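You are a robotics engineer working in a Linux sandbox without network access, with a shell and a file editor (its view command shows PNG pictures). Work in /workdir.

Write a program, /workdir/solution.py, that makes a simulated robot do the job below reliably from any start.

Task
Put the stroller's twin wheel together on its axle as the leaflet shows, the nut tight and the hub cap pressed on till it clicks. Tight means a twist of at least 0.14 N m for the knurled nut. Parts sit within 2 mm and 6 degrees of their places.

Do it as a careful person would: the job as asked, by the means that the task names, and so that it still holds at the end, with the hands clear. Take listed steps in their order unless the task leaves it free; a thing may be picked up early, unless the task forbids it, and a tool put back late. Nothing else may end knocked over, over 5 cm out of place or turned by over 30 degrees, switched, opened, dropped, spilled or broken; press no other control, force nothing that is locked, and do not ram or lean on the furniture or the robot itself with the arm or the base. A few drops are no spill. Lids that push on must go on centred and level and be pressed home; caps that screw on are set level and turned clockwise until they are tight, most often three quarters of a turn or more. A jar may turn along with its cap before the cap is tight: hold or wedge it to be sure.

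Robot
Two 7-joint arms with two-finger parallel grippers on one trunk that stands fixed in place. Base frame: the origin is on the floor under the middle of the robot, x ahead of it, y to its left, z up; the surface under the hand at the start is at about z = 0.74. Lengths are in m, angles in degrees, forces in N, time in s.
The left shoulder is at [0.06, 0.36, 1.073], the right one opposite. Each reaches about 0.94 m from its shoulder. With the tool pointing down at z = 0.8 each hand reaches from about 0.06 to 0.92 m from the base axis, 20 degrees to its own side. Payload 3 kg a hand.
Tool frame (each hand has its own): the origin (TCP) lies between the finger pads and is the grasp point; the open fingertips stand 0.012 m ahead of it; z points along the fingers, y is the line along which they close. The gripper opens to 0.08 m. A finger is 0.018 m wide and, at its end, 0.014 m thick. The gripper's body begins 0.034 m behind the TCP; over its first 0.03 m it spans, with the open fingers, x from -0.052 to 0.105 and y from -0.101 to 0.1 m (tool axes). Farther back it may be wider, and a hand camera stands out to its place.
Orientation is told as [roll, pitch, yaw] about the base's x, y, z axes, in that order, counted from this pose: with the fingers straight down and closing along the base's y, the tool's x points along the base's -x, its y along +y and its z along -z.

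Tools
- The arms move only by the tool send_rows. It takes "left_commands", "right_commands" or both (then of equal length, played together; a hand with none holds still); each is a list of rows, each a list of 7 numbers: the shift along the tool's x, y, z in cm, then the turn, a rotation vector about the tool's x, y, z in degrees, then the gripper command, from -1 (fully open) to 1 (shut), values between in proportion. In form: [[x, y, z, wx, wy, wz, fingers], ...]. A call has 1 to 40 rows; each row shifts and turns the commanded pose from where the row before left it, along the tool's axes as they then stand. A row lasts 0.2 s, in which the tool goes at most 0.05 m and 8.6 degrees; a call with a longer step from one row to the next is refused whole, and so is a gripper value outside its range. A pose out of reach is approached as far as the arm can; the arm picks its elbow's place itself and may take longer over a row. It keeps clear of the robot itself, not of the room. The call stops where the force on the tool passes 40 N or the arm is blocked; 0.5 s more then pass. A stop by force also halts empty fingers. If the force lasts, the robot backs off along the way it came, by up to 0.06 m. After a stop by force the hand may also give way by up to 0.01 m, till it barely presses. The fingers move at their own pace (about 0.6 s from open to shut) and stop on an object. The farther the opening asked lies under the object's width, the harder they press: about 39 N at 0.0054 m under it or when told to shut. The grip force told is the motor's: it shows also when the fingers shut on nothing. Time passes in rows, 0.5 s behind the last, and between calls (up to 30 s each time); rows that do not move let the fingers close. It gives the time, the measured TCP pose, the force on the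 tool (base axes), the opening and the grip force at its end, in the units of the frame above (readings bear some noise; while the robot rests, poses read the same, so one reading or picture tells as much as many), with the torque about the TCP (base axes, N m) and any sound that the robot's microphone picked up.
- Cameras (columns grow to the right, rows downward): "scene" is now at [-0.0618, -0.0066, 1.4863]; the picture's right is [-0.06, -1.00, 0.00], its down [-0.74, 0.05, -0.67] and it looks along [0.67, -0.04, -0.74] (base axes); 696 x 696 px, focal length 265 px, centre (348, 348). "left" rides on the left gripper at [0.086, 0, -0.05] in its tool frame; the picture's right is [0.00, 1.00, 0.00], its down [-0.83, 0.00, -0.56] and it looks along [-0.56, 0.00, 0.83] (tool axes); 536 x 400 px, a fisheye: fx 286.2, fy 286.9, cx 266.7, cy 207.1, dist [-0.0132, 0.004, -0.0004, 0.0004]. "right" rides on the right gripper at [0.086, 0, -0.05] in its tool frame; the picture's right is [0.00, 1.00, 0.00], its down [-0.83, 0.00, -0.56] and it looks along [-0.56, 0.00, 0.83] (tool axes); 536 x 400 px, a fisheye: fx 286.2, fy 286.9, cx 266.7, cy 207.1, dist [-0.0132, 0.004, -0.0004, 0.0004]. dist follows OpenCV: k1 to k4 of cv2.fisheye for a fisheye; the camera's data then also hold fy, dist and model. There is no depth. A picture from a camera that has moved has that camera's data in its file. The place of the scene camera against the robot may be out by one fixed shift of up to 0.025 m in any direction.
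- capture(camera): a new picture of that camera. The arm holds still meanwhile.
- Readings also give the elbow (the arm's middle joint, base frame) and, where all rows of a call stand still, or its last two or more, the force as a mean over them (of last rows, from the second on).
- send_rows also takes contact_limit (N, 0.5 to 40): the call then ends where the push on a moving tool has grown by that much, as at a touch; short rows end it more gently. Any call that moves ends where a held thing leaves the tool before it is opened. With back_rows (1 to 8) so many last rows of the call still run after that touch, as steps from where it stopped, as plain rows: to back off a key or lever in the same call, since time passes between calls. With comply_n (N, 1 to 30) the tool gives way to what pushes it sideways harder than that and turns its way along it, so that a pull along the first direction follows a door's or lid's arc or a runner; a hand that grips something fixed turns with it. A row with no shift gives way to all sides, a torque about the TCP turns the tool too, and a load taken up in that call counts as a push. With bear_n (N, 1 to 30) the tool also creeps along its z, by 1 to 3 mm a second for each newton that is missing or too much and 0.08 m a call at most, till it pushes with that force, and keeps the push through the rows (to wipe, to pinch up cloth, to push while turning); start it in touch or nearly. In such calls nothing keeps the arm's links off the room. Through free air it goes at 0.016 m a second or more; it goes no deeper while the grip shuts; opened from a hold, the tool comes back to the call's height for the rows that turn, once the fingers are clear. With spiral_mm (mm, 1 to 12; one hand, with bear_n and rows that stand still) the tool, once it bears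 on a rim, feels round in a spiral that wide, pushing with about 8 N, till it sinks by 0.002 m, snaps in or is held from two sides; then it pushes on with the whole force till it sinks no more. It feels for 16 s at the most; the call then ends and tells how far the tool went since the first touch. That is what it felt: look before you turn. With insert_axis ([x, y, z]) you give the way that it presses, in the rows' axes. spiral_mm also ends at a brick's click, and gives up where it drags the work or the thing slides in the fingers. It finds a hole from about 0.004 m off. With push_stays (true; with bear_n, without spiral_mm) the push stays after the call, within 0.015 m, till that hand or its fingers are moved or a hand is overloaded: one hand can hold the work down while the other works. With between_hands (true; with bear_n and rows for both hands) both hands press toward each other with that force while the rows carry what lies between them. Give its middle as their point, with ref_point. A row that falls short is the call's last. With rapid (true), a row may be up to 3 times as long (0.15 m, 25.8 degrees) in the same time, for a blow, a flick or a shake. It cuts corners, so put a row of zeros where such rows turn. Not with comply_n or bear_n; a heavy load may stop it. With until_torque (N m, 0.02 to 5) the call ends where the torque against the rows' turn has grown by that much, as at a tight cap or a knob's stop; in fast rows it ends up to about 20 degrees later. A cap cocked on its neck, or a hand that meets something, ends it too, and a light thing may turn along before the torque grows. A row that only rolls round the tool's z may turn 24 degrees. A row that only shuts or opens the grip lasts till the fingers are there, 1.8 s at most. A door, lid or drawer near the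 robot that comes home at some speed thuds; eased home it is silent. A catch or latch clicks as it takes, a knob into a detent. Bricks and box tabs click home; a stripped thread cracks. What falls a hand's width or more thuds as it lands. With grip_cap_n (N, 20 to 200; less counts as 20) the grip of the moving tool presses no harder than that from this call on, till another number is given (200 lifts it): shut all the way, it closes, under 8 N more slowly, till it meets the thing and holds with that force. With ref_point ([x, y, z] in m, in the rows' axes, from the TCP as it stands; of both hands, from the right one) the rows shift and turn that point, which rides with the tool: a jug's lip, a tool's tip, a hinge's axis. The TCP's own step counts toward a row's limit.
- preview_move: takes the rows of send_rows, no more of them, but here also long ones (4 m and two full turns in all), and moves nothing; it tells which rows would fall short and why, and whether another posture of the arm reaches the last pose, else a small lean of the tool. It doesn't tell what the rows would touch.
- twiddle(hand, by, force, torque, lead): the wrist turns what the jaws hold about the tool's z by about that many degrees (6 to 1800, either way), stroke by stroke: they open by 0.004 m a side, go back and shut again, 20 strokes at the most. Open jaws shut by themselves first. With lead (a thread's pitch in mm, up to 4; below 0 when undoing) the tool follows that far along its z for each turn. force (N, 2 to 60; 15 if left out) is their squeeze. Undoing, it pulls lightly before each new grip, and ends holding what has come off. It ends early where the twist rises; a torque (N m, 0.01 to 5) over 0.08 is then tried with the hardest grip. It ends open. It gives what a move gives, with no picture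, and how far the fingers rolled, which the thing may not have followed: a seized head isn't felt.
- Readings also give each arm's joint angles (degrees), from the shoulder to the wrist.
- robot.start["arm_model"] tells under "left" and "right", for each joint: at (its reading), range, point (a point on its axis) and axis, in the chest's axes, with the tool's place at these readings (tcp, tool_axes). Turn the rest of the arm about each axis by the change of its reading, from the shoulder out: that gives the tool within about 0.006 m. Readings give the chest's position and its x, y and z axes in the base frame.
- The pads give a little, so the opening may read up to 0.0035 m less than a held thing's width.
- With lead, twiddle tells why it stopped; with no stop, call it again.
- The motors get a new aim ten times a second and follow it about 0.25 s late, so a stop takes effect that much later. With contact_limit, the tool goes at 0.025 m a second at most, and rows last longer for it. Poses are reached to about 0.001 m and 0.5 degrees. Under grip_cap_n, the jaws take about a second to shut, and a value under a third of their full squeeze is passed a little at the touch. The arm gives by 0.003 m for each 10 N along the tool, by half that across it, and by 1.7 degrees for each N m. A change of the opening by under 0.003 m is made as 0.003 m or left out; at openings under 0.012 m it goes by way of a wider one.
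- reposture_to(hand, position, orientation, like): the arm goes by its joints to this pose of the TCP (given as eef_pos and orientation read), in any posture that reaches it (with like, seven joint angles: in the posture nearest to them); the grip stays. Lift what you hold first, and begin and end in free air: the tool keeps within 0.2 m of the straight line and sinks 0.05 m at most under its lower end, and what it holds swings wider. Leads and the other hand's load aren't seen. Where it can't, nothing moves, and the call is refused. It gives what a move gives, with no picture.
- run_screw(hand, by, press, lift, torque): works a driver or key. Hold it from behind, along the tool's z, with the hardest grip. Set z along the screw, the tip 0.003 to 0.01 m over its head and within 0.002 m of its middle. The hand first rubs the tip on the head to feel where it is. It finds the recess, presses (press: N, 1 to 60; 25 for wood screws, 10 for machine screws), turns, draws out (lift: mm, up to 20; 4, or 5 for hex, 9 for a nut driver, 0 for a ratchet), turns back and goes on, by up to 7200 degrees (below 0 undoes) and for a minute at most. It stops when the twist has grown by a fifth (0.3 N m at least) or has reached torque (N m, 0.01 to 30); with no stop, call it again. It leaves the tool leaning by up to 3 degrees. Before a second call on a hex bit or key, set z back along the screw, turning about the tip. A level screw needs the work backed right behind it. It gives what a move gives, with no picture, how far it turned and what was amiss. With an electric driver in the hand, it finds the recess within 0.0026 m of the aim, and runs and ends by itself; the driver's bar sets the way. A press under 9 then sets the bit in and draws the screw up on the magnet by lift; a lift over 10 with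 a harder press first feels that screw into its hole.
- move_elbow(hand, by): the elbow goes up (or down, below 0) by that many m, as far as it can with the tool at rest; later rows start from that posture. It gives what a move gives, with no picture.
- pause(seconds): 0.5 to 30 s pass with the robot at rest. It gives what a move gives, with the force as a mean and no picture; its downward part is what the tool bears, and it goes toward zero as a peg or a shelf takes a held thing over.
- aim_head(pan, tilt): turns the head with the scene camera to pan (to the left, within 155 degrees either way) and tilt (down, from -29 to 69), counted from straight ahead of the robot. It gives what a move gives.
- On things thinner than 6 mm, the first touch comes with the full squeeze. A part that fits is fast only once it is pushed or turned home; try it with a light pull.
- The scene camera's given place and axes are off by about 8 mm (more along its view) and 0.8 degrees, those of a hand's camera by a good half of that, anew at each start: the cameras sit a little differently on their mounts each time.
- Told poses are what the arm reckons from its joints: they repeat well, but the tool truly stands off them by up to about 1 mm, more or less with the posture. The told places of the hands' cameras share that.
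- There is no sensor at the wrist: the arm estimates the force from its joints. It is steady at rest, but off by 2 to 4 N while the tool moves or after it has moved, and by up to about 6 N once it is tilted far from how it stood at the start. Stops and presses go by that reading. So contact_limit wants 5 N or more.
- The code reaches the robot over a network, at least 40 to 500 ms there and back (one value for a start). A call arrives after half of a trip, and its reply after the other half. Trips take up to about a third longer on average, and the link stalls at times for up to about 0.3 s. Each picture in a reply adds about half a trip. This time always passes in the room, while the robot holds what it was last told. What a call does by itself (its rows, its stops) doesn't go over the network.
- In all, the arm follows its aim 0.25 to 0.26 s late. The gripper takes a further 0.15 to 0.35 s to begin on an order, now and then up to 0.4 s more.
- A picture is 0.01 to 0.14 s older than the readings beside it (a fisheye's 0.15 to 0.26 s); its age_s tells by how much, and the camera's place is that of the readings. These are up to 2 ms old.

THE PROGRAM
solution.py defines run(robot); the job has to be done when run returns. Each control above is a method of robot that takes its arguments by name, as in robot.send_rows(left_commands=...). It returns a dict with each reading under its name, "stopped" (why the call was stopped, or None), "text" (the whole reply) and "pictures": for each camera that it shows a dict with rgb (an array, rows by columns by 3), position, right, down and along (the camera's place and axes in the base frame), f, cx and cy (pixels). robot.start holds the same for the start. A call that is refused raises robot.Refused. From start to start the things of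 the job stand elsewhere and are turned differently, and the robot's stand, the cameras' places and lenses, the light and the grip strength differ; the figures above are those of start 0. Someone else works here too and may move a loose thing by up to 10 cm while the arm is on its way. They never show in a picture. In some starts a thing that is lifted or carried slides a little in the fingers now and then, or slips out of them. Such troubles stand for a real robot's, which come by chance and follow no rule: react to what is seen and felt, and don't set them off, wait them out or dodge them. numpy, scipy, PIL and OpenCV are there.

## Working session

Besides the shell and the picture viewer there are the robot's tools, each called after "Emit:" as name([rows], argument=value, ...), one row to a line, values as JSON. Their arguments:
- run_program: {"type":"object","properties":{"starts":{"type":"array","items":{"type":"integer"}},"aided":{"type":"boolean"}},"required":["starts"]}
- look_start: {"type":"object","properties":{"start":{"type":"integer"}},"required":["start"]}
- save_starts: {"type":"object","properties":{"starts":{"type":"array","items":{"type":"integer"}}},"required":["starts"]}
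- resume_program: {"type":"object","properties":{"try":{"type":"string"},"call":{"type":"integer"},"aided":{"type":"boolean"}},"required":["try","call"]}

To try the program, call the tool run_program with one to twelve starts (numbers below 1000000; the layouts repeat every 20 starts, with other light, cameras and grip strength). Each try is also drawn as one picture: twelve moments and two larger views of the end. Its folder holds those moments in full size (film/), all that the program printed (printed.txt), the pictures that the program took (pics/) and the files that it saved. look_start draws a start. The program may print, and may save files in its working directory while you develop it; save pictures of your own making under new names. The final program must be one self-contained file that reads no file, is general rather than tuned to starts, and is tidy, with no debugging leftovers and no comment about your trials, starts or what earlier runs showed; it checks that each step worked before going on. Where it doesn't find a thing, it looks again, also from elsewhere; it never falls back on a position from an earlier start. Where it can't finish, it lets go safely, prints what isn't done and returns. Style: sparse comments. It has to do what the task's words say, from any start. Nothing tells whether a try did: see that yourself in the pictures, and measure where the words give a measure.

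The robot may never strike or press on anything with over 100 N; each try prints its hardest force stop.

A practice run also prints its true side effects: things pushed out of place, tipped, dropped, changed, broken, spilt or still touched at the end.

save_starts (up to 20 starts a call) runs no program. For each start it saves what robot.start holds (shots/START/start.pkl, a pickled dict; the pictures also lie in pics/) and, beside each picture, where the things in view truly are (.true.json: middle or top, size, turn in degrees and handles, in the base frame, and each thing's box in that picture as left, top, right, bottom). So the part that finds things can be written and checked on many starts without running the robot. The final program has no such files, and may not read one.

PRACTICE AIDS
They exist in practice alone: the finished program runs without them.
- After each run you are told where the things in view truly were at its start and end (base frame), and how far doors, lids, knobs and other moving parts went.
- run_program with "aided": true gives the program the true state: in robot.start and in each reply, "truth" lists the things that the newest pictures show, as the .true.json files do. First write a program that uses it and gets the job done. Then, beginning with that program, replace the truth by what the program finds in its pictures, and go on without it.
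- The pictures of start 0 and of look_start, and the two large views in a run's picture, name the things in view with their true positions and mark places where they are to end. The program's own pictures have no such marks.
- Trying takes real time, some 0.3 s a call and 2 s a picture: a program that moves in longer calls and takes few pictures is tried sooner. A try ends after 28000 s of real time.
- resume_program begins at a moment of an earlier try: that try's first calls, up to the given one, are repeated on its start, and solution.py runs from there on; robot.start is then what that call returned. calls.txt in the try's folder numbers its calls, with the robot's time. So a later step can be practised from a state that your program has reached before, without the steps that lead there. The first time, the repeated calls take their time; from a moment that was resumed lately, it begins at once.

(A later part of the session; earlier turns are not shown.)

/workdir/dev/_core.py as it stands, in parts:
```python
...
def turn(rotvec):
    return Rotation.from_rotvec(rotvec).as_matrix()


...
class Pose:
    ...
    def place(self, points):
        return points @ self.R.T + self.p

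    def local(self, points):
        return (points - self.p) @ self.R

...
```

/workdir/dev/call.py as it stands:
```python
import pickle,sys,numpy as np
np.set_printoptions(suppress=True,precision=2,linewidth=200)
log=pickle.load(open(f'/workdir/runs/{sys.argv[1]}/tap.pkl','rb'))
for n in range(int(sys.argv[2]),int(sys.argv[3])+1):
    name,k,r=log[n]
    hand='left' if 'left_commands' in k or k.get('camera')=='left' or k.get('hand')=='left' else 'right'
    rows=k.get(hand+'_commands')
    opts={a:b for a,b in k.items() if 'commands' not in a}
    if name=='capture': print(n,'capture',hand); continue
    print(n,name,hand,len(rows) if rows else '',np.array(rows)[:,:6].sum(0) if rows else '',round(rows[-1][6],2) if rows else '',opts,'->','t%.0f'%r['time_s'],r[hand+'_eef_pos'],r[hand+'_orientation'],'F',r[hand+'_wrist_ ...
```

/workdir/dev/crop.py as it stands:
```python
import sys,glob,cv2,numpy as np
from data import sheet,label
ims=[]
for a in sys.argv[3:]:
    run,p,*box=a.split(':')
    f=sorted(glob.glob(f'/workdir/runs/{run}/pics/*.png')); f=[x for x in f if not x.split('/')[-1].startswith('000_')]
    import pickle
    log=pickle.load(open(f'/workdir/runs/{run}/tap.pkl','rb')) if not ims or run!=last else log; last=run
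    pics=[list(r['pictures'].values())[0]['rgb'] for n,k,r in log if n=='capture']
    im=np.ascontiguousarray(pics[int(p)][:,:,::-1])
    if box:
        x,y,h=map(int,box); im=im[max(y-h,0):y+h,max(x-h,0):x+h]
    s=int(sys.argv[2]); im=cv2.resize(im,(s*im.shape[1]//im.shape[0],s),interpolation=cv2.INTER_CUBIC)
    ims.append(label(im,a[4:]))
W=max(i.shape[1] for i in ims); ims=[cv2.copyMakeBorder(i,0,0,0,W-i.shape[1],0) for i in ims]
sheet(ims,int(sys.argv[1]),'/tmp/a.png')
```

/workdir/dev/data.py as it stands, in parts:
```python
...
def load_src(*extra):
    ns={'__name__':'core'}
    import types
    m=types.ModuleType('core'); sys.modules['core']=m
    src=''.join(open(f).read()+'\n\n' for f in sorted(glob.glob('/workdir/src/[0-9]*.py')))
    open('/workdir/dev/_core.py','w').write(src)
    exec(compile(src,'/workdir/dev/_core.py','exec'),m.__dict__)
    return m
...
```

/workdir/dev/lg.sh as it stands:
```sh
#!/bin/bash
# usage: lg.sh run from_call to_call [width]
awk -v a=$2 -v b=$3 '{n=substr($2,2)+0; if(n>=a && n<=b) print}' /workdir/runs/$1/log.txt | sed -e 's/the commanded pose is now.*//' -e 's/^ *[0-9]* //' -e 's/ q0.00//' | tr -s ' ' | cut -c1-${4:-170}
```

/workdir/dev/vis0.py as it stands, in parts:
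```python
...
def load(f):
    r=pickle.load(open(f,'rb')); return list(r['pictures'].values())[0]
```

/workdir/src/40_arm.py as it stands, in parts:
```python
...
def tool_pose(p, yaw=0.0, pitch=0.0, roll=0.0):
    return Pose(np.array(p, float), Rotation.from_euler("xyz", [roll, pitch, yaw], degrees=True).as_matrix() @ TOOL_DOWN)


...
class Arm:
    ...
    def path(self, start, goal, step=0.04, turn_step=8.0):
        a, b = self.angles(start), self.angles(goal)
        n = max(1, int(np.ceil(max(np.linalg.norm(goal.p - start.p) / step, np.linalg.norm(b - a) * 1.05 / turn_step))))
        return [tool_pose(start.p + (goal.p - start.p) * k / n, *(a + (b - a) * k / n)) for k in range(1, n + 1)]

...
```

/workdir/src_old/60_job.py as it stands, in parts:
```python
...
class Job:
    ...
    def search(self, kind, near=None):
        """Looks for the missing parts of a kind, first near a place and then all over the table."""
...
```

```bash
cd /workdir && cat > dev/elb2.py <<'E'
import pickle,sys,glob,numpy as np
np.set_printoptions(suppress=True,precision=3,linewidth=200)
def rows(run,hand='left'):
    log=pickle.load(open(f'/workdir/runs/{run}/tap.pkl','rb'))
    sh=np.array([.06,.36 if hand=='left' else -.36,1.073])
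    for n,(name,k,r) in enumerate(log):
        if hand+'_elbow' not in r or not (hand+'_commands' in k or k.get('hand')==hand): continue
        p=np.array(r[hand+'_eef_pos']); e=np.array(r[hand+'_elbow']); a=np.cross([0,0,1],p-sh); a/=np.linalg.norm(a)
        yield n,name,len(k.get(hand+'_commands',[])),p,r[hand+'_orientation'],e,(e-sh)@a,np.array(r[hand+'_joint angles']),r['stopped']
if __name__=='__main__':
    for n,name,l,p,o,e,ac,j,st in rows(sys.argv[1]):
        if int(sys.argv[2])<=n<=int(sys.argv[3]) and (l>2 or l==0 or st): print(n,name[:4],l,p,o[2],'ey %.3f ac %.3f'%(e[1],ac),np.round(j),'BLOCK' if st and 'block' in st else '')
E
python3 dev/elb2.py 017_start6 340 372; python3 dev/elb2.py 017_start19 325 338;python3 dev/elb2.py 017_start19 532 550
python3 - <<'E'
import sys,glob; sys.path.insert(0,'/workdir/dev')
from elb2 import *
for f in sorted(glob.glob('/workdir/runs/01[67]_*')):
    run=f.split('/')[-1]
    L=list(rows(run)); R=list(rows(run,'right'))
    m=max(L,key=lambda x:x[5][1]); m2=min(R,key=lambda x:x[5][1])
    print(run,'max ey %.3f #%d'%(m[5][1],m[0]),m[3],'n>.42:',sum(x[5][1]>.42 for x in L),'| min %.3f'%m2[5][1],m2[3])
E
```

```text
343 send 10 [ 0.39  -0.155  0.92 ] -32.5 ey 0.202 ac 0.007 [ 54.  22.   4. 113.  -2.  46.  26.] 
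346 send 14 [0.695 0.286 0.921] -10.3 ey 0.308 ac -0.028 [ 20.  26. -14. 107.   9.  48.  -9.] 
349 send 3 [0.66  0.211 0.921] -10.2 ey 0.291 ac -0.023 [ 26.  23. -13. 112.   7.  46.  -1.] 
352 send 7 [0.643 0.255 0.92 ] -60.3 ey 0.320 ac -0.009 [ 16.  18.  -6. 118.   3.  43. -52.] 
353 send 28 [0.643 0.255 0.787] -60.1 ey 0.300 ac -0.017 [ 16.  34.  -5. 117.   6.  29. -54.] 
356 send 3 [0.643 0.256 0.786] -60.1 ey 0.301 ac -0.017 [ 16.  34.  -5. 117.   6.  29. -54.] 
364 send 14 [0.643 0.256 0.77 ] -60.1 ey 0.300 ac -0.016 [ 15.  36.  -5. 116.   7.  28. -55.] 
367 send 5 [0.642 0.257 0.789] -60.1 ey 0.302 ac -0.016 [ 15.  34.  -5. 117.   6.  30. -54.] 
368 send 7 [0.643 0.257 0.92 ] -60.1 ey 0.319 ac -0.010 [ 16.  18.  -6. 118.   3.  44. -52.] 
369 send 18 [0.642 0.244 0.927] -61.3 ey 0.450 ac 0.127 [-43.  32.  59. 116. -36.  51. -26.] BLOCK
370 move 0 [0.642 0.244 0.927] -61.3 ey 0.380 ac 0.055 [-20.  21.  33. 117. -16.  45. -39.] 
371 send 3 [0.696 0.294 0.92 ] -61.1 ey 0.400 ac 0.062 [-21.  29.  30. 106. -18.  50. -44.] 
372 move 0 [0.696 0.293 0.92 ] -61.1 ey 0.370 ac 0.032 [ -9.  26.  16. 106.  -9.  48. -49.] 
325 send 27 [ 0.619 -0.071  0.868] -92.8 ey 0.190 ac -0.006 [ 39.  42.  -2.  88.   0.  52. -55.] 
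328 send 6 [ 0.619 -0.071  0.898] -92.8 ey 0.196 ac -0.005 [ 39.  39.  -2.  87.  -0.  55. -55.] 
333 send 10 [ 0.619 -0.071  0.92 ] -22.3 ey 0.184 ac -0.026 [ 47.  37. -12.  88.   9.  55.  10.] 
336 send 13 [0.382 0.354 0.977] -0.3 ey 0.440 ac 0.078 [ 23. -36. -24. 166. -19.  50.  15.] BLOCK
337 move 0 [0.382 0.354 0.977] -0.3 ey 0.412 ac 0.050 [ 15. -35. -16. 166. -12.  48.  10.] 
532 send 19 [ 0.619 -0.07   0.836] -92.6 ey 0.181 ac -0.011 [ 41.  44.  -5.  89.   5.  47. -58.] 
535 send 6 [ 0.618 -0.07   0.865] -92.6 ey 0.183 ac -0.016 [ 43.  41.  -6.  89.   6.  50. -58.] 
536 send 3 [ 0.618 -0.07   0.918] -92.6 ey 0.194 ac -0.014 [ 43.  37.  -6.  89.   5.  55. -58.] 
540 send 10 [ 0.619 -0.07   0.918] -22.3 ey 0.171 ac -0.042 [ 53.  38. -19.  88.  14.  56.   8.] 
543 send 13 [0.407 0.306 0.969] -3.0 ey 0.443 ac 0.074 [ 35. -29. -28. 161. -18.  46.  20.] BLOCK
544 move 0 [0.407 0.306 0.969] -3.0 ey 0.419 ac 0.050 [ 27. -27. -20. 162. -13.  45.  15.] 
548 move 0 [0.407 0.306 0.969] -3.0 ey 0.420 ac 0.051 [ 27. -27. -20. 162. -13.  45.  15.] 
550 move 0 [0.38 0.36 0.98] 0.1 ey 0.401 ac 0.041 [ 12. -35. -13. 166. -10.  49.   7.] 
016_start0 max ey 0.458 #438 [0.38 0.36 0.98] n>.42: 1 | min -0.411 [ 0.38 -0.36  0.98]
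016_start10 max ey 0.420 #478 [0.38  0.359 0.979] n>.42: 1 | min -0.392 [ 0.651 -0.434  0.775]
016_start3 max ey 0.410 #726 [0.381 0.36  0.984] n>.42: 0 | min -0.434 [ 0.38  -0.359  0.98 ]
016_start4 max ey 0.421 #268 [0.38  0.36  0.981] n>.42: 1 | min -0.430 [ 0.379 -0.36   0.979]
016_start7 max ey 0.423 #945 [0.38 0.36 0.98] n>.42: 2 | min -0.464 [ 0.378 -0.36   0.978]
016_start9 max ey 0.433 #439 [0.382 0.36  0.979] n>.42: 1 | min -0.402 [ 0.38 -0.36  0.98]
017_start12 max ey 0.413 #453 [0.381 0.361 0.98 ] n>.42: 0 | min -0.397 [ 0.38  -0.36   0.979]
017_start13 max ey 0.432 #556 [0.38 0.36 0.98] n>.42: 1 | min -0.436 [ 0.379 -0.359  0.98 ]
017_start15 max ey 0.444 #328 [0.381 0.359 0.981] n>.42: 2 | min -0.417 [ 0.38  -0.36   0.978]
017_start16 max ey 0.418 #689 [0.381 0.36  0.98 ] n>.42: 0 | min -0.411 [ 0.38  -0.36   0.981]
017_start17 max ey 0.430 #539 [0.379 0.36  0.98 ] n>.42: 1 | min -0.447 [ 0.382 -0.36   0.98 ]
017_start18 max ey 0.372 #634 [0.379 0.36  0.979] n>.42: 0 | min -0.423 [ 0.38  -0.359  0.98 ]
017_start19 max ey 0.443 #543 [0.407 0.306 0.969] n>.42: 4 | min -0.464 [ 0.379 -0.359  0.979]
017_start23 max ey 0.425 #1269 [0.381 0.359 0.982] n>.42: 1 | min -0.446 [ 0.387 -0.367  0.976]
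017_start5 max ey 0.460 #488 [0.379 0.36  0.98 ] n>.42: 1 | min -0.441 [ 0.379 -0.36   0.978]
017_start6 max ey 0.450 #369 [0.642 0.244 0.927] n>.42: 1 | min -0.456 [ 0.382 -0.36   0.981]
```

```bash
cd /workdir && for r in 016_start3 016_start7 017_start19 017_start23; do echo == $r; grep -h "sleev" runs/$r/log.txt | grep "grip \|laid" | cut -d' ' -f2- | sed 's/ q[01]\.[0-9]*//; s/open.*cost//' | tr -s ' ' | cut -c1-130 | head -24; done; bash dev/lg.sh 017_start23 890 910 170;  python3 dev/call.py 017_start23 900 905 200 | cut -c1-330
```

```text
== 016_start3
443 #286 p55 grip left [-12. -16. 0.] 20.8 [sleev 0.873,0.257,0.7469 t89 err -1.1,0.4,0.9 T90]
490 #306 p56 laid [-0.23 0.65 -1.46] [-72. 43. 0.] [sleev 0.746,0.259,0.7615 t27 err -128.2,1.7,15.5 T90]
503 #316 p58 grip left [-72. -16. 0.] 15.2 [sleev 0.742,0.269,0.7568 t90 err -0.9,-0.1,0.8 T90]
551 #337 p59 laid [-0.4 0.93 -0.39] [-72. 43. -0.] [sleev 0.746,0.261,0.7626 t32 err 2.6,-8.1,6.6 T90]
565 #347 p61 grip left [-72. -16. 0.] 15.2 [sleev 0.742,0.272,0.7568 t89 err -1.1,-0.4,0.8 T90]
593 #364 p66 grip left [-65. -24. 0.] 14.7 [sleev 0.788,0.195,0.7568 t89 err -0.6,-0.5,0.8 T90]
637 #381 p67 laid [-0.6 -0.09 0.39] [55. 42. 0.] [sleev 0.745,0.220,0.7633 t25 err -43.5,23.9,7.3 T90]
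652 #391 p69 grip left [-52. 0. 0.] 0.0 [sleev 0.748,0.224,0.7610 t0 err -0.3,-0.0,-0.0 T180]
== 016_start7
404 #270 p53 grip left [-61. 0. 0.] 0.0 [sleev 0.758,0.194,0.7610 t0 err 0.6,0.6,0.0 T0]
446 #297 p56 grip left [-123. -24. 0.] 15.1 [sleev 0.764,0.202,0.7569 t89 err 0.7,0.2,0.9 T90]
496 #320 p57 laid [ 1.15 0.6 -0.12] [-168. 43. 0.] [sleev 0.745,0.159,0.7628 t24 err -17.8,-43.4,6.8 T90]
512 #330 p59 grip left [-57. 0. -0.] 0.0 [sleev 0.741,0.157,0.7610 t0 err 1.0,0.4,-0.0 T0]
== 017_start19
316 #226 p52 grip left [-70. 0. 0.] 0.0 [sleev 0.574,0.107,0.7610 t0 err 0.1,-0.8,-0.0 T0]
362 #259 p57 grip left [-160. -24. 0.] 15.3 [sleev 0.536,0.092,0.7568 t89 err -0.3,-0.7,0.8 T90]
411 #282 p58 laid [0.06 0.27 0.29] [-175. 51. 0.] [sleev 0.528,0.108,0.7628 t18 err -8.0,15.3,6.8 T90]
425 #292 p60 grip left [-72. 0. 0.] 0.0 [sleev 0.526,0.108,0.7610 t0 err -1.0,-1.0,-0.0 T0]
== 017_start23
347 #251 p50 grip left [ -9. -16. 0.] 19.4 [sleev 0.873,0.257,0.7469 t89 err -0.5,0.2,0.9 T90]
391 #272 p51 laid [ 0.48 1.18 -1.22] [-70. 43. -0.] [sleev 0.744,0.257,0.7618 t27 err -129.5,0.2,15.8 T90]
403 #282 p53 grip left [-69. -16. 0.] 15.2 [sleev 0.740,0.267,0.7567 t89 err 0.3,-0.8,0.7 T90]
447 #303 p54 laid [-0.23 -0.93 -1.06] [-69. 43. 0.] [sleev 0.744,0.255,0.7620 t32 err 3.7,-12.9,6.0 T90]
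460 #313 p56 grip left [-72. -16. 0.] 15.2 [sleev 0.741,0.265,0.7567 t90 err -0.4,-0.6,0.7 T90]
498 #328 p57 laid [-0.16 0.36 -0.82] [-72. 43. 0.] [sleev 0.744,0.256,0.7622 t32 err 2.8,-9.6,6.2 T90]
511 #338 p59 grip left [-71. -16. 0.] 15.2 [sleev 0.740,0.266,0.7567 t89 err 0.5,-0.6,0.7 T90]
555 #359 p60 laid [-0.26 0.29 -0.08] [-71. 43. 0.] [sleev 0.744,0.256,0.7629 t32 err 3.8,-10.7,6.9 T90]
574 #375 p64 grip left [-71. -16. 0.] 15.2 [sleev 0.740,0.266,0.7568 t90 err 0.0,0.2,0.8 T90]
615 #393 p65 laid [-0.2 -1.05 -0.06] [-71. 44. 0.] [sleev 0.744,0.255,0.7630 t30 err 3.8,-11.0,7.0 T90]
627 #403 p67 grip left [-71. -16. 0.] 15.2 [sleev 0.740,0.265,0.7568 t89 err 0.2,-0.8,0.8 T90]
669 #422 p68 laid [-0.69 0.06 -0.58] [-71. 42. 0.] [sleev 0.743,0.256,0.7625 t32 err 3.3,-9.9,6.5 T90]
682 #432 p70 grip left [-71. -16. 0.] 15.2 [sleev 0.739,0.266,0.7568 t89 err 0.4,-0.7,0.8 T90]
726 #453 p71 laid [0.1 0.38 0.38] [-71. 44. -0.] [sleev 0.744,0.256,0.7634 t30 err 5.1,-10.6,7.4 T90]
740 #463 p73 grip left [-72. -16. 0.] 15.2 [sleev 0.741,0.267,0.7568 t90 err -0.4,-0.1,0.8 T90]
785 #485 p74 laid [0.17 0.38 0.03] [-72. 43. 0.] [sleev 0.744,0.256,0.7631 t30 err 3.1,-10.6,7.1 T90]
803 #502 p78 grip left [-71. -16. -0.] 15.2 [sleev 0.740,0.267,0.7569 t90 err -0.6,-0.5,0.9 T90]
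848 #523 p79 laid [-0.21 -0.39 -0.38] [-71. 43. -0.] [sleev 0.744,0.256,0.7627 t32 err 2.8,-11.4,6.7 T90]
860 #533 p81 grip left [-71. -16. 0.] 15.2 [sleev 0.740,0.266,0.7568 t89 err 0.4,0.0,0.8 T90]
904 #554 p82 laid [-0. -1.11 0.13] [-71. 44. 0.] [sleev 0.744,0.255,0.7631 t30 err 4.0,-11.1,7.1 T90]
918 #564 p84 grip left [-72. -16. 0.] 15.1 [sleev 0.740,0.265,0.7569 t90 err -0.6,-0.8,0.9 T90]
961 #583 p85 laid [ 0.64 0.67 -0.59] [-72. 42. -0.] [sleev 0.745,0.257,0.7625 t32 err 3.6,-9.3,6.5 T90]
973 #593 p87 grip left [-71. -16. 0.] 15.2 [sleev 0.741,0.266,0.7568 t89 err 0.2,-0.1,0.8 T90]
#609 p88 laid [-0.5 0.25 -0.45] [-71. 45. 0.] [sleev 0.743,0.256,0.7626 t29 err 2.5,-9.7,6.6 T90]
#895 p123 inspect [sleev 0.740,0.266,0.7569 t90 q0.64 err 0.1,-0.6,0.9 T90]
#895 p123 grip left [-70. -16. -0.] open 0.031 firm 0 gr 1 cost 15.2 [sleev 0.740,0.266,0.7569 t90 q0.72 err 0.1,-0.6,0.9 T90]
#899 p124 pregrasp [-0.09 0.65 -0. ] share 0.72
#904 p124 !! stopped in row 1 (left hand): the force on the tool passed its limit at 40 N (the readings are from after the stop); 
#905 p124 took 0.0117 [sleev 0.740,0.267,0.7758 t89 err -0.2,-0.3,19.8 T90]
#909 p124 laid [ 0.75 -0.86 0.89] [-70. 44. 0.] [sleev 0.745,0.255,0.7639 t30 err 4.7,-11.9,7.9 T90]
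900 send_rows left 3 [ 0.06  0.01 -0.02  0.    0.    0.  ] 0.22 {} -> t1544 [0.7397, 0.2677, 0.7874] [0.0, -16.4, -69.5] F [-0.3, 0.7, 0.0] M [-0.24, -0.14, -0.05] w 0.0315  
901 send_rows left 2 [0.04 0.01 0.09 0.03 0.28 0.1 ] 0.22 {} -> t1545 [0.7398, 0.2678, 0.7863] [0.0, -16.4, -69.5] F [0.1, 0.6, 0.0] M [-0.17, -0.18, 0.16] w 0.0315  
902 send_rows left 22 [0.72 0.   2.51 0.   0.   0.  ] 0.22 {'contact_limit': 7} -> t1550 [0.7399, 0.2681, 0.7644] [0.0, -16.4, -69.5] F [0.2, 0.1, 5.4] M [-0.16, 0.06, 0.11] w 0.0315  
903 send_rows left 1 [0. 0. 0. 0. 0. 0.] 0.22 {} -> t1551 [0.7399, 0.2681, 0.7644] [0.0, -16.4, -69.5] F [0.3, 0.2, 5.4] M [-0.17, 0.06, 0.1] w 0.0315  
904 send_rows left 2 [0. 0. 0. 0. 0. 0.] 1.0 {} -> t1552 [0.74, 0.2681, 0.7644] [0.0, -15.8, -70.0] F [-0.5, 1.2, 3.7] M [-0.19, 0.06, 0.13] w 0.015 stopped in row 1 (left hand): the force on the tool passed its limit at 40 N (the readings are from after the stop); the commanded pose is now the measured one 
905 send_rows left 5 [-0.54  0.   -1.92  0.    0.   -0.  ] 1.0 {} -> t1554 [0.7395, 0.2676, 0.7833] [0.0, -15.8, -70.0] F [-0.1, 0.4, -1.0] M [-0.27, -0.01, 0.05] w 0.0117  
```

```bash
cd /workdir && for r in 12 13 16 18 19 5 6 15 17 23; do echo == $r; grep -B1 "SPIRAL" runs/017_start$r/log.txt | grep -v "^--" | cut -c5-80 | sed 's/stopped in row 2 (.* hand)://; s/\[.*\]//' | tr -s ' ' | paste - - | cut -c1-130; done; bash dev/lg.sh 017_start12 480 512 170 | grep -v "elbow\| to 0\| to -0\| dz";  bash dev/lg.sh 017_start18 305 335 170 | grep -v "elbow\| to 0\| to -0\| dz"
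```

```text
== 12
 #94 p22 enter True 2.2 	 #95 p22 SPIRAL 48.7 it sank and bears again,
 #203 p40 enter True 1.2 	 #204 p40 SPIRAL 44.5 it sank and bears again,
 #493 p85 enter True 1.9 	 #494 p85 SPIRAL 36.5 it sank and bears again
== 13
 #542 p95 enter True 2.0 	 #543 p95 SPIRAL 7.8 it sank and bears again, 
== 16
 #135 p29 enter True 2.4 	 #136 p29 SPIRAL 47.7 it sank and bears again,
 #291 p53 enter True 1.9 	 #292 p53 SPIRAL 48.5 it sank and bears again,
 #415 p74 sink True 11.9 	 #416 p74 SPIRAL -3.9 it sank and bears again,
 #502 p88 enter True 1.4 	 #503 p88 SPIRAL 43.4 it sank and bears again,
 #549 p96 enter True 0.7 	 #550 p96 SPIRAL 36.8 it sank and bears again,
== 18
 #194 p37 enter True 0.9 	 #195 p37 SPIRAL 41.5 it sank and bears again,
 #241 p45 enter True 2.1 	 #242 p45 SPIRAL 45.3 the force on the tool pa
 #459 p81 enter True 2.4 	 #460 p81 SPIRAL 18.0 it sank and bears again,
 #568 p100 sink True 24.9 	 #569 p100 SPIRAL -1.7 None
== 19
 #593 p106 sink True 25.4 	 #594 p106 SPIRAL -0.2 None
== 5
 #106 p24 enter True 1.7 	 #107 p24 SPIRAL 48.1 it sank and bears again,
== 6
 #138 p29 enter True 2.1 	 #139 p29 SPIRAL 49.3 it sank and bears again,
 #238 p45 enter True 1.9 	 #239 p45 SPIRAL 46.6 it sank and bears again,
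 #334 p62 sink True 11.0 	 #335 p62 SPIRAL -4.6 the force on the tool pa
 #678 p134 enter True 1.7 	 #679 p134 SPIRAL 41.1 it sank and bears agai
 #731 p142 enter True 2.0 	 #732 p142 SPIRAL 39.0 it sank and bears agai
 #818 p162 enter True 1.6 	 #819 p162 SPIRAL 8.9 it sank and bears again,
== 15
 #268 p52 enter True 2.5 	 #269 p52 SPIRAL 45.7 it sank and bears again,
 #469 p88 enter True 1.3 	 #470 p88 SPIRAL 36.1 it sank and bears again,
== 17
 #325 p60 sink True 10.4 	 #326 p60 SPIRAL -4.8 it sank and bears again,
 #472 p85 enter True 2.0 	 #473 p85 SPIRAL 38.5 it sank and bears again
== 23
 #1319 p181 sink True 25.6 	 #1320 p181 SPIRAL -0.2 None
 #1397 p198 enter True -0.8 	 #1398 p198 SPIRAL 5.1 it sank and bears again
#481 p83 took 0.0345 [wheel 0.718,-0.245,0.7830 t0 err 0.4,-0.5,20.0 T0]
#489 p85 axle right moved [ 0.08 -0.12] tilt 0.0 share 0.39
#489 p85 in hand [ 0.2 -0.2 -0.6 0.1 -0.3 0. ] share 0.82 [wheel 0.669,-0.065,0.8915 t0 err 0.4,-1.2,0.5 T0]
#493 p85 enter True 1.9 [0.0, -1.4, -2.5]
#494 p85 SPIRAL 36.5 stopped in row 2 (right hand): it sank and bears again, or is held from two sides; 
#496 p86 axle right moved [-1.74 2.18] tilt 0.0 share 0.21
#496 p86 in hand [ 0.3 -0.1 -0.4 0.2 -2.5 0. ] share 0.99 [wheel 0.668,-0.068,0.8410 t3 err 0.7,-0.5,1.0 T3]
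#496 p86 entered? off 3.5 sunk 36.1 tilt 3.1
#496 p86 NOT ENTERED
#505 p88 axle right moved [-0.74 -0.33] tilt 0.0 share 0.37
#505 p88 in hand [ 0. -0. 0.1 0. -0. 0. ] share 0.87 [wheel 0.668,-0.066,0.8903 t0 err 0.3,-1.0,0.3 T0]
#307 p56 axle left moved [ 0.31 -0.51] tilt 0.0 share 0.95
#307 p56 on axle -3.3 [sleev 0.461,-0.017,0.7917 t0 err 0.1,-0.2,-3.3 T0]
#307 p56 == leg bracket
#313 p58 inspect [brack 0.829,0.042,0.7660 t0 q0.75 err -1.2,1.6,-0.0 T0]
#313 p58 grip left [-63. -36. -0.] open 0.056 firm 0 gr 0 cost 18.0 [brack 0.829,0.042,0.7660 t0 q0.71 err -1.2,1.6,-0.0 T0]
#317 p59 pregrasp [-5.16 5.01 -0. ] share 0.37
#317 p59 SETBACK the leg bracket is not where it was
#324 p61 axle left moved [ 0.07 -0.37] tilt 0.0 share 0.96
#330 p63 inspect [brack 0.829,0.042,0.7660 t0 q0.72 err -0.9,2.0,-0.0 T0]
#330 p63 grip left [-106. 0. 20.] open 0.056 firm 0 gr 0 cost 14.3 [brack 0.829,0.042,0.7660 t0 q0.71 err -0.9,2.0,-0.0 T0]
#334 p64 pregrasp [ 0.87 1.75 -0. ] share 0.55
```

```bash
cd /workdir && cat > dev/drift.py <<'E'
import sys; sys.path.insert(0,'/workdir/dev')
from data import *
import re
C=load_src(); np.set_printoptions(suppress=True,precision=2,linewidth=200)
out=[]
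for f in sorted(glob.glob(sys.argv[1]+'/tap.pkl')):
    log=pickle.load(open(f,'rb'))
    for line in open(f.replace('tap.pkl','log.txt')):
        m=re.search(r'#(\d+) p\d+ enter (True|False) (\S+)',line)
        if not m: continue
        n=int(m[1]); k=n
        while log[k][0]!='capture': k-=1
        hand=log[k][1]['camera']
        def pose(r): ro,pi,ya=r[hand+'_orientation']; return C.tool_pose(r[hand+'_eef_pos'],ya,pi,ro)
        E=[]; e=np.zeros(3)
        for j in range(k-2,n+1):
            if log[j][0]!='send_rows': continue
            prev=[log[i][2] for i in (j-1,j-2) if hand+'_eef_pos' in log[i][2]][0]
            a,b=pose(prev),pose(log[j][2]); c=a
            for r in log[j][1][hand+'_commands']: c=c@C.Pose(np.array(r[:3])/100,C.turn(np.radians(r[3:6])))
            e=e+(b.p-c.p)*1e3; E.append(e[:2].copy())
        out.append((m[2]=='True' and float(m[3])<4, E[1],E[2],E[-2],E[-1],len(E)-4))
for o in out[:25]: print(*o)
ok=[o for o in out if not o[0]]
A,B,S,D=(np.array([o[i] for o in ok]) for i in (1,2,3,4))
rms=lambda x: np.sqrt((x**2).sum(1).mean()).round(2)
print(len(out),len(ok),'D-S',rms(D-S),'D-B',rms(D-B),'B-A',rms(B-A),'S-B',rms(S-B), 'mean D-S',(D-S).mean(0))
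bad=[o for o in out if o[0]]; print('bad D-S',rms(np.array([o[4]-o[3] for o in bad])))
print('settle calls',np.bincount([o[5] for o in out]))
E
python3 dev/drift.py '/workdir/runs/017_start*'
```

```text
True [-0.03 -0.03] [ 0.49 -0.65] [ 0.23 -0.5 ] [ 0.13 -0.53] 7
False [0.63 0.8 ] [0.17 1.33] [0.68 0.61] [0.72 0.72] 4
True [0.56 0.83] [0.87 0.99] [0.81 1.36] [0.7  1.05] 7
False [ 0.07 -0.1 ] [0.65 0.49] [0.43 0.57] [0.97 0.49] 7
False [-0.04  0.1 ] [-0.12  0.37] [0.32 0.28] [0.25 0.21] 7
False [0.6  0.38] [ 0.64 -0.01] [ 0.18 -0.15] [0.3  0.12] 7
False [-0.1   0.04] [ 0.01 -0.18] [-0.23 -0.13] [ 0.06 -0.47] 7
True [-0.2   0.13] [-0.13 -0.48] [-0.47  0.18] [-0.67  0.46] 2
False [ 0.62 -0.21] [ 1.28 -0.13] [ 0.65 -0.69] [ 1.05 -0.6 ] 7
False [ 0.07 -0.12] [ 0.12 -0.03] [ 0.83 -0.17] [0.51 0.23] 7
True [-1.03 -0.15] [-1.32  0.04] [-1.22 -0.28] [-1.59 -0.17] 2
False [0.27 0.34] [0.08 0.09] [0.9  0.01] [0.12 0.25] 7
False [-0.15  0.62] [ 0.1  -0.02] [-0.15 -0.22] [0.18 0.6 ] 7
False [-0.05  0.43] [-0.29  0.56] [-0.11  0.58] [-0.12  0.51] 7
False [0.5  0.83] [0.08 0.78] [0.51 0.61] [0.69 0.33] 7
False [ 0.23 -0.33] [ 0.18 -0.35] [1.   0.08] [ 0.16 -0.44] 7
False [0.04 0.15] [-0.2  -0.12] [-0.07  0.26] [-0.19  1.18] 4
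False [0.08 0.11] [-0.24  0.03] [-0.25  0.3 ] [-0.25  0.2 ] 7
False [-0.27  0.85] [-0.49  0.88] [-0.47  1.1 ] [-0.04  1.01] 7
False [ 0.43 -0.38] [ 0.58 -0.9 ] [ 0.79 -1.05] [-0.12 -0.82] 7
True [0.05 0.38] [0.5  0.36] [0.27 0.25] [0.34 0.24] 2
True [ 0.27 -0.42] [ 0.37 -0.63] [ 0.47 -0.63] [-0.32  0.08] 1
False [0.37 0.4 ] [0.17 0.06] [0.38 0.18] [0.49 0.16] 7
False [-0.14  0.6 ] [-0.31  0.13] [0.09 0.12] [0.08 0.38] 2
False [-0.12  1.22] [-0.13  0.39] [0.35 0.45] [0.24 0.65] 7
108 78 D-S 0.46 D-B 0.53 B-A 0.49 S-B 0.52 mean D-S [0.03 0.06]
bad D-S 0.43
settle calls [ 2  7  7  7  6  5  5 69]
```

```bash
cd /workdir && cat > dev/drift2.py <<'E'
import sys; sys.path.insert(0,'/workdir/dev')
from data import *
import re
C=load_src(); np.set_printoptions(suppress=True,precision=2,linewidth=200)
cnt=0; X=[]
for f in sorted(glob.glob(sys.argv[1]+'/tap.pkl')):
    log=pickle.load(open(f,'rb'))
    for line in open(f.replace('tap.pkl','log.txt')):
        m=re.search(r'#(\d+) p\d+ enter (True|False) (\S+)',line)
        if not m: continue
        n=int(m[1]); k=n
        while log[k][0]!='capture': k-=1
        hand=log[k][1]['camera']
        def pose(r): ro,pi,ya=r[hand+'_orientation']; return C.tool_pose(r[hand+'_eef_pos'],ya,pi,ro)
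        s=[]
        for j in range(k+2,n):
            r=np.array(log[j][1][hand+'_commands'][0]); e=r[:3]*10/0.7
            d=pose(log[j-1][2]).local(pose(log[j][2]).p)*1e3
            X.append(np.r_[r[:3]*10,d,np.linalg.norm(r[3:6])])
            s.append('%.1f,%.1f,%.1f/%.1f'%(*e,np.linalg.norm(r[3:6])/0.7))
        cnt+=1
        if cnt%9==0: print(m[2],m[3],' '.join(s))
X=np.array(X)
for i in range(3):
    a,b=X[:,i],X[:,3+i]; g=a@b/(a@a); print('gain',g.round(2),'resid',(b-g*a).std().round(2),'cmd',a.std().round(2))
z=X[X[:,6]==0]; print(len(z),[(z[:,3+i]-z[:,i]).std().round(2) for i in range(3)])
z=X[X[:,6]>0]; print(len(z),[(z[:,3+i]-z[:,i]).std().round(2) for i in range(3)])
E
python3 dev/drift2.py '/workdir/runs/017_start*'
```

```text
False 6.8 -0.8,0.3,-1.1/0.0 -0.2,-0.4,0.1/0.0 -0.1,-0.5,0.0/0.0 -0.3,0.7,-0.7/0.0 0.6,-0.4,-0.1/0.0 0.4,-0.3,0.4/0.0 -0.6,0.8,-0.4/0.0
False 7.3 -0.1,1.1,1.8/0.4 0.1,0.1,0.3/0.4 -0.6,0.1,-0.6/0.0 -0.4,0.3,0.5/0.0 0.5,0.2,0.2/0.0 -0.5,0.1,0.3/0.0 0.3,-0.7,-0.0/0.0
False 6.4 0.6,-1.7,-1.0/0.5 1.0,-0.7,0.2/0.4 -0.4,-0.1,-0.5/0.4 -0.0,-0.1,0.4/0.4 -0.0,-0.1,0.4/0.6
False 7.6 0.6,0.7,0.9/0.0 0.6,-0.1,-0.3/0.0 -0.8,-0.1,-0.2/0.0 -0.6,-0.1,-0.2/0.0 0.7,-0.2,-0.2/0.0 0.6,-0.2,-0.2/0.0 -0.8,0.0,0.7/0.0
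False 7.6 0.9,0.9,0.3/0.6 0.1,0.8,0.5/0.3 0.1,-0.2,-0.7/0.4 -0.0,-0.3,0.3/0.4 -0.1,-0.2,0.3/0.3 0.1,0.4,-0.6/0.3 0.1,0.4,0.5/0.4
False 7.8 0.1,-0.0,-0.9/0.0 0.1,-0.0,-0.9/0.0 0.4,-0.0,0.3/0.0 0.4,-0.0,0.2/0.0 -0.9,-0.2,-0.8/0.0 0.3,-0.1,0.2/0.0 0.2,-0.2,0.1/0.0
False 6.4 0.4,-0.3,0.0/0.0 -0.6,-0.3,0.1/0.0 0.7,-0.4,0.2/0.0 -0.9,0.6,0.3/0.0 0.5,-0.2,0.0/0.0 -0.6,-0.4,0.2/0.0 0.3,0.2,-0.3/0.0
False 6.1 -0.4,0.3,0.8/0.0 0.7,0.1,0.4/0.0 -0.4,0.3,0.1/0.0 -0.4,0.4,-0.0/0.0 0.0,-0.7,0.3/0.0 0.2,0.5,0.1/0.0 0.0,-0.6,-0.3/0.0
False 7.0 -0.2,0.5,0.6/0.0 -0.2,0.4,0.8/0.0 -0.3,-0.3,-0.4/0.0 -0.2,-0.3,-0.3/0.0 0.7,0.6,0.8/0.0 -0.1,-0.5,-0.7/0.0 -0.0,0.5,0.6/0.0
True 1.7 -0.4,-0.3,-0.5/0.0 -0.4,-0.3,-0.4/0.0 0.5,-0.2,0.8/0.0 0.2,0.3,-0.0/0.0 0.2,0.4,-0.1/0.0 0.2,0.4,-0.0/0.0 0.2,0.4,-0.0/0.0
False 7.3 0.5,-1.3,-0.3/0.5 -0.3,-0.4,-0.2/0.0 -0.0,0.7,0.2/0.4 -0.1,-0.4,0.1/0.0 -0.1,-0.5,0.3/0.0 0.1,0.5,-0.2/0.0 0.1,0.4,-0.3/0.0
False 7.7 0.1,0.7,-0.9/0.3
gain 1.6 resid 0.38 cmd 0.3
gain 1.35 resid 0.39 cmd 0.33
gain 1.41 resid 0.38 cmd 0.35
495 [np.float64(0.43), np.float64(0.41), np.float64(0.4)]
109 [np.float64(0.36), np.float64(0.39), np.float64(0.44)]
```

```bash
cd /workdir && cat > dev/drift3.py <<'E'
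import sys; sys.path.insert(0,'/workdir/dev')
from data import *
import re
C=load_src(); np.set_printoptions(suppress=True,precision=2,linewidth=200)
out=[]
for f in sorted(glob.glob(sys.argv[1]+'/tap.pkl')):
    log=pickle.load(open(f,'rb'))
    for line in open(f.replace('tap.pkl','log.txt')):
        m=re.search(r'#(\d+) p\d+ enter (True|False) (\S+)',line)
        if not m: continue
        n=int(m[1]); k=n
        while log[k][0]!='capture': k-=1
        hand=log[k][1]['camera']
        def pose(r): ro,pi,ya=r[hand+'_orientation']; return C.tool_pose(r[hand+'_eef_pos'],ya,pi,ro)
        E=[]; e=np.zeros(3); P=[]; aim=None
        for j in range(k-3,n+1):
            if log[j][0]!='send_rows': continue
            prev=[log[i][2] for i in (j-1,j-2) if hand+'_eef_pos' in log[i][2]][0]
            a,b=pose(prev),pose(log[j][2]); c=a
            for r in log[j][1][hand+'_commands']: c=c@C.Pose(np.array(r[:3])/100,C.turn(np.radians(r[3:6])))
            if j==k+2 and j<n: aim=a.place(np.array(log[j][1][hand+'_commands'][0][:3])/70)
            e=e+(b.p-c.p)*1e3; E.append(e[:2].copy()); P.append(b.p)
        if aim is None: continue
        out.append((m[2]=='True' and float(m[3])<4, np.array(E),(P[-1]-aim)[:2]*1e3,(P[-2]-aim)[:2]*1e3))
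rms=lambda x: np.sqrt((np.array(x)**2).sum(1).mean()).round(2)
for name,S in (('ok',[o for o in out if not o[0]]),('bad',[o for o in out if o[0]])):
    print(name,len(S),'final err',rms([o[2] for o in S]),'settled err',rms([o[3] for o in S]))
    for lab,fn in (('last',lambda E:E[-2]),('B',lambda E:E[3]),('mean all',lambda E:E[:-1].mean(0)),('mean 0,1,3',lambda E:E[[0,1,3]].mean(0)),('mean 1,3',lambda E:E[[1,3]].mean(0)),('mean 3:',lambda E:E[3:-1].mean(0)),('1,3,4,5',lambda E:E[:-1][[1,3,4,min(5,len(E)-2)]].mean(0))):
        print('  ',lab,rms([o[1][-1]-fn(o[1]) for o in S]))
E
python3 dev/drift3.py '/workdir/runs/01[67]_start*'
```

```text
ok 131 final err 0.47 settled err 0.4
   last 0.46
   B 0.54
   mean all 0.4
   mean 0,1,3 0.49
   mean 1,3 0.48
   mean 3: 0.4
   1,3,4,5 0.44
bad 40 final err 0.59 settled err 0.44
   last 0.54
   B 0.7
   mean all 0.55
   mean 0,1,3 0.65
   mean 1,3 0.64
   mean 3: 0.52
   1,3,4,5 0.58
```

```bash
cd /workdir/dev && python3 crop.py 2 400 017_start18:59 017_start18:64 && cd .. && grep -h "pregrasp" runs/01[67]_*/log.txt | sed 's/.*pregrasp//' | tr -d '[]' | awk '{d=sqrt($1*$1+$2*$2); if (d>1.6 || $5<0.45) print d, $5}' | tr '\n' ';'; grep -h "grip .*brack" runs/01[67]_*/log.txt | cut -d' ' -f3- | tr -s ' '| cut -c1-110
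```

```text
1.66715 0.44;1.66397 0.33;0 0.00;2.42621 0.79;0.224722 0.43;0.394081 0.30;0.564358 0.40;1.98698 0.46;0.600167 0.35;1.89264 0.51;2.2211 0.55;2.18515 0.72;7.19206 0.37;1.95433 0.55;0.876926 0.02;1.15521 0.36;#299 p56 grip left [-91. 4. 0.] open 0.056 firm 1 gr 0 cost 1.7 [brack 0.762,0.016,0.7660 t0 q0.79 err -0.6,-1
#312 p65 grip left [-58. -20. 0.] open 0.056 firm 0 gr 0 cost 14.7 [brack 0.838,0.098,0.7660 t0 q0.72 err -0.0
#342 p68 grip left [-65. -6. 0.] open 0.056 firm 1 gr 0 cost 2.3 [brack 0.456,0.178,0.7559 t7 q0.72 err 1.5,-3
#256 p52 grip left [-44. -24. -0.] open 0.056 firm 0 gr 0 cost 13.9 [brack 0.820,0.136,0.7660 t0 q0.68 err -1.
#464 p80 grip left [-84. -0. 0.] open 0.056 firm 1 gr 0 cost 0.0 [brack 0.422,0.062,0.7560 t0 q0.68 err -1.1,1
#307 p56 grip left [-30. -0. 0.] open 0.056 firm 0 gr 0 cost 13.6 [brack 0.779,0.040,0.7660 t0 q0.78 err 0.4,-
#336 p59 grip left [-97. 0. 0.] open 0.056 firm 1 gr 0 cost 0.0 [brack 0.406,0.038,0.7560 t0 q0.78 err 0.2,-1.
#402 p70 grip left [-102. 0. 14.] open 0.056 firm 0 gr 0 cost 13.1 [brack 0.829,0.068,0.7660 t0 q0.68 err 0.4,
#428 p73 grip left [-98. 0. 0.] open 0.056 firm 1 gr 0 cost 0.0 [brack 0.388,0.034,0.7560 t0 q0.68 err 0.1,-1.
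#290 p58 grip right [91. -0. 0.] open 0.056 firm 1 gr 0 cost 1.7 [brack 0.771,-0.045,0.7660 t0 q0.77 err -1.3,
#302 p56 grip left [-70. -0. -0.] open 0.056 firm 1 gr 0 cost 0.0 [brack 0.779,0.081,0.7660 t0 q0.78 err 0.8,-
#301 p56 grip left [-96. 4. 0.] open 0.056 firm 1 gr 0 cost 2.1 [brack 0.763,0.042,0.7660 t0 q0.82 err -1.4,-1
#341 p67 grip right [19. -4. 0.] open 0.056 firm 1 gr 0 cost 1.2 [brack 0.789,-0.023,0.7660 t0 q0.79 err 1.2,-
#317 p60 grip right [7. 0. 0.] open 0.056 firm 0 gr 0 cost 13.3 [brack 0.780,-0.068,0.7660 t0 q0.71 err -1.5,0
#356 p65 grip left [-83. 0. -0.] open 0.056 firm 1 gr 0 cost 0.0 [brack 0.698,0.073,0.7660 t0 q0.71 err 0.8,1.
#385 p70 grip left [-88. 0. -0.] open 0.056 firm 1 gr 0 cost 0.0 [brack 0.696,0.081,0.7660 t0 q0.71 err 1.2,2.
#294 p56 grip left [-70. -0. 0.] open 0.056 firm 1 gr 0 cost 0.0 [brack 0.777,0.080,0.7660 t0 q0.77 err -0.7,-
#313 p58 grip left [-63. -36. -0.] open 0.056 firm 0 gr 0 cost 18.0 [brack 0.829,0.042,0.7660 t0 q0.71 err -1.
#330 p63 grip left [-106. 0. 20.] open 0.056 firm 0 gr 0 cost 14.3 [brack 0.829,0.042,0.7660 t0 q0.71 err -0.9
#367 p68 grip right [71. 0. 0.] open 0.056 firm 1 gr 0 cost 0.0 [brack 0.661,-0.007,0.7660 t0 q0.71 err -0.9,1
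#373 p71 grip left [-17. -0. 0.] open 0.056 firm 0 gr 0 cost 13.1 [brack 0.768,0.057,0.7660 t0 q0.81 err -1.0,
#407 p76 grip left [-100. -0. 0.] open 0.056 firm 1 gr 0 cost 0.0 [brack 0.396,0.029,0.7560 t0 q0.81 err -0.9,
#227 p47 grip left [-23. -4. 0.] open 0.056 firm 0 gr 0 cost 13.9 [brack 0.821,0.136,0.7660 t0 q0.71 err -0.3,
p151 grip left [-80. -0. -0.] open 0.056 firm 1 gr 0 cost 0.0 [brack 0.415,0.047,0.7560 t0 q0.71 err -0.9,1.4,
#315 p58 grip left [-79. -5. 0.] open 0.056 firm 0 gr 0 cost 12.0 [brack 0.768,0.194,0.7651 t7 q0.79 err 2.0,-
#345 p61 grip left [-86. -0. 0.] open 0.056 firm 1 gr 0 cost 0.0 [brack 0.417,0.177,0.7560 t0 q0.79 err 0.7,0.
#302 p58 grip left [-22. 0. 0.] open 0.056 firm 1 gr 0 cost 0.2 [brack 0.711,0.062,0.7660 t0 q0.92 err 0.6,-0.
```

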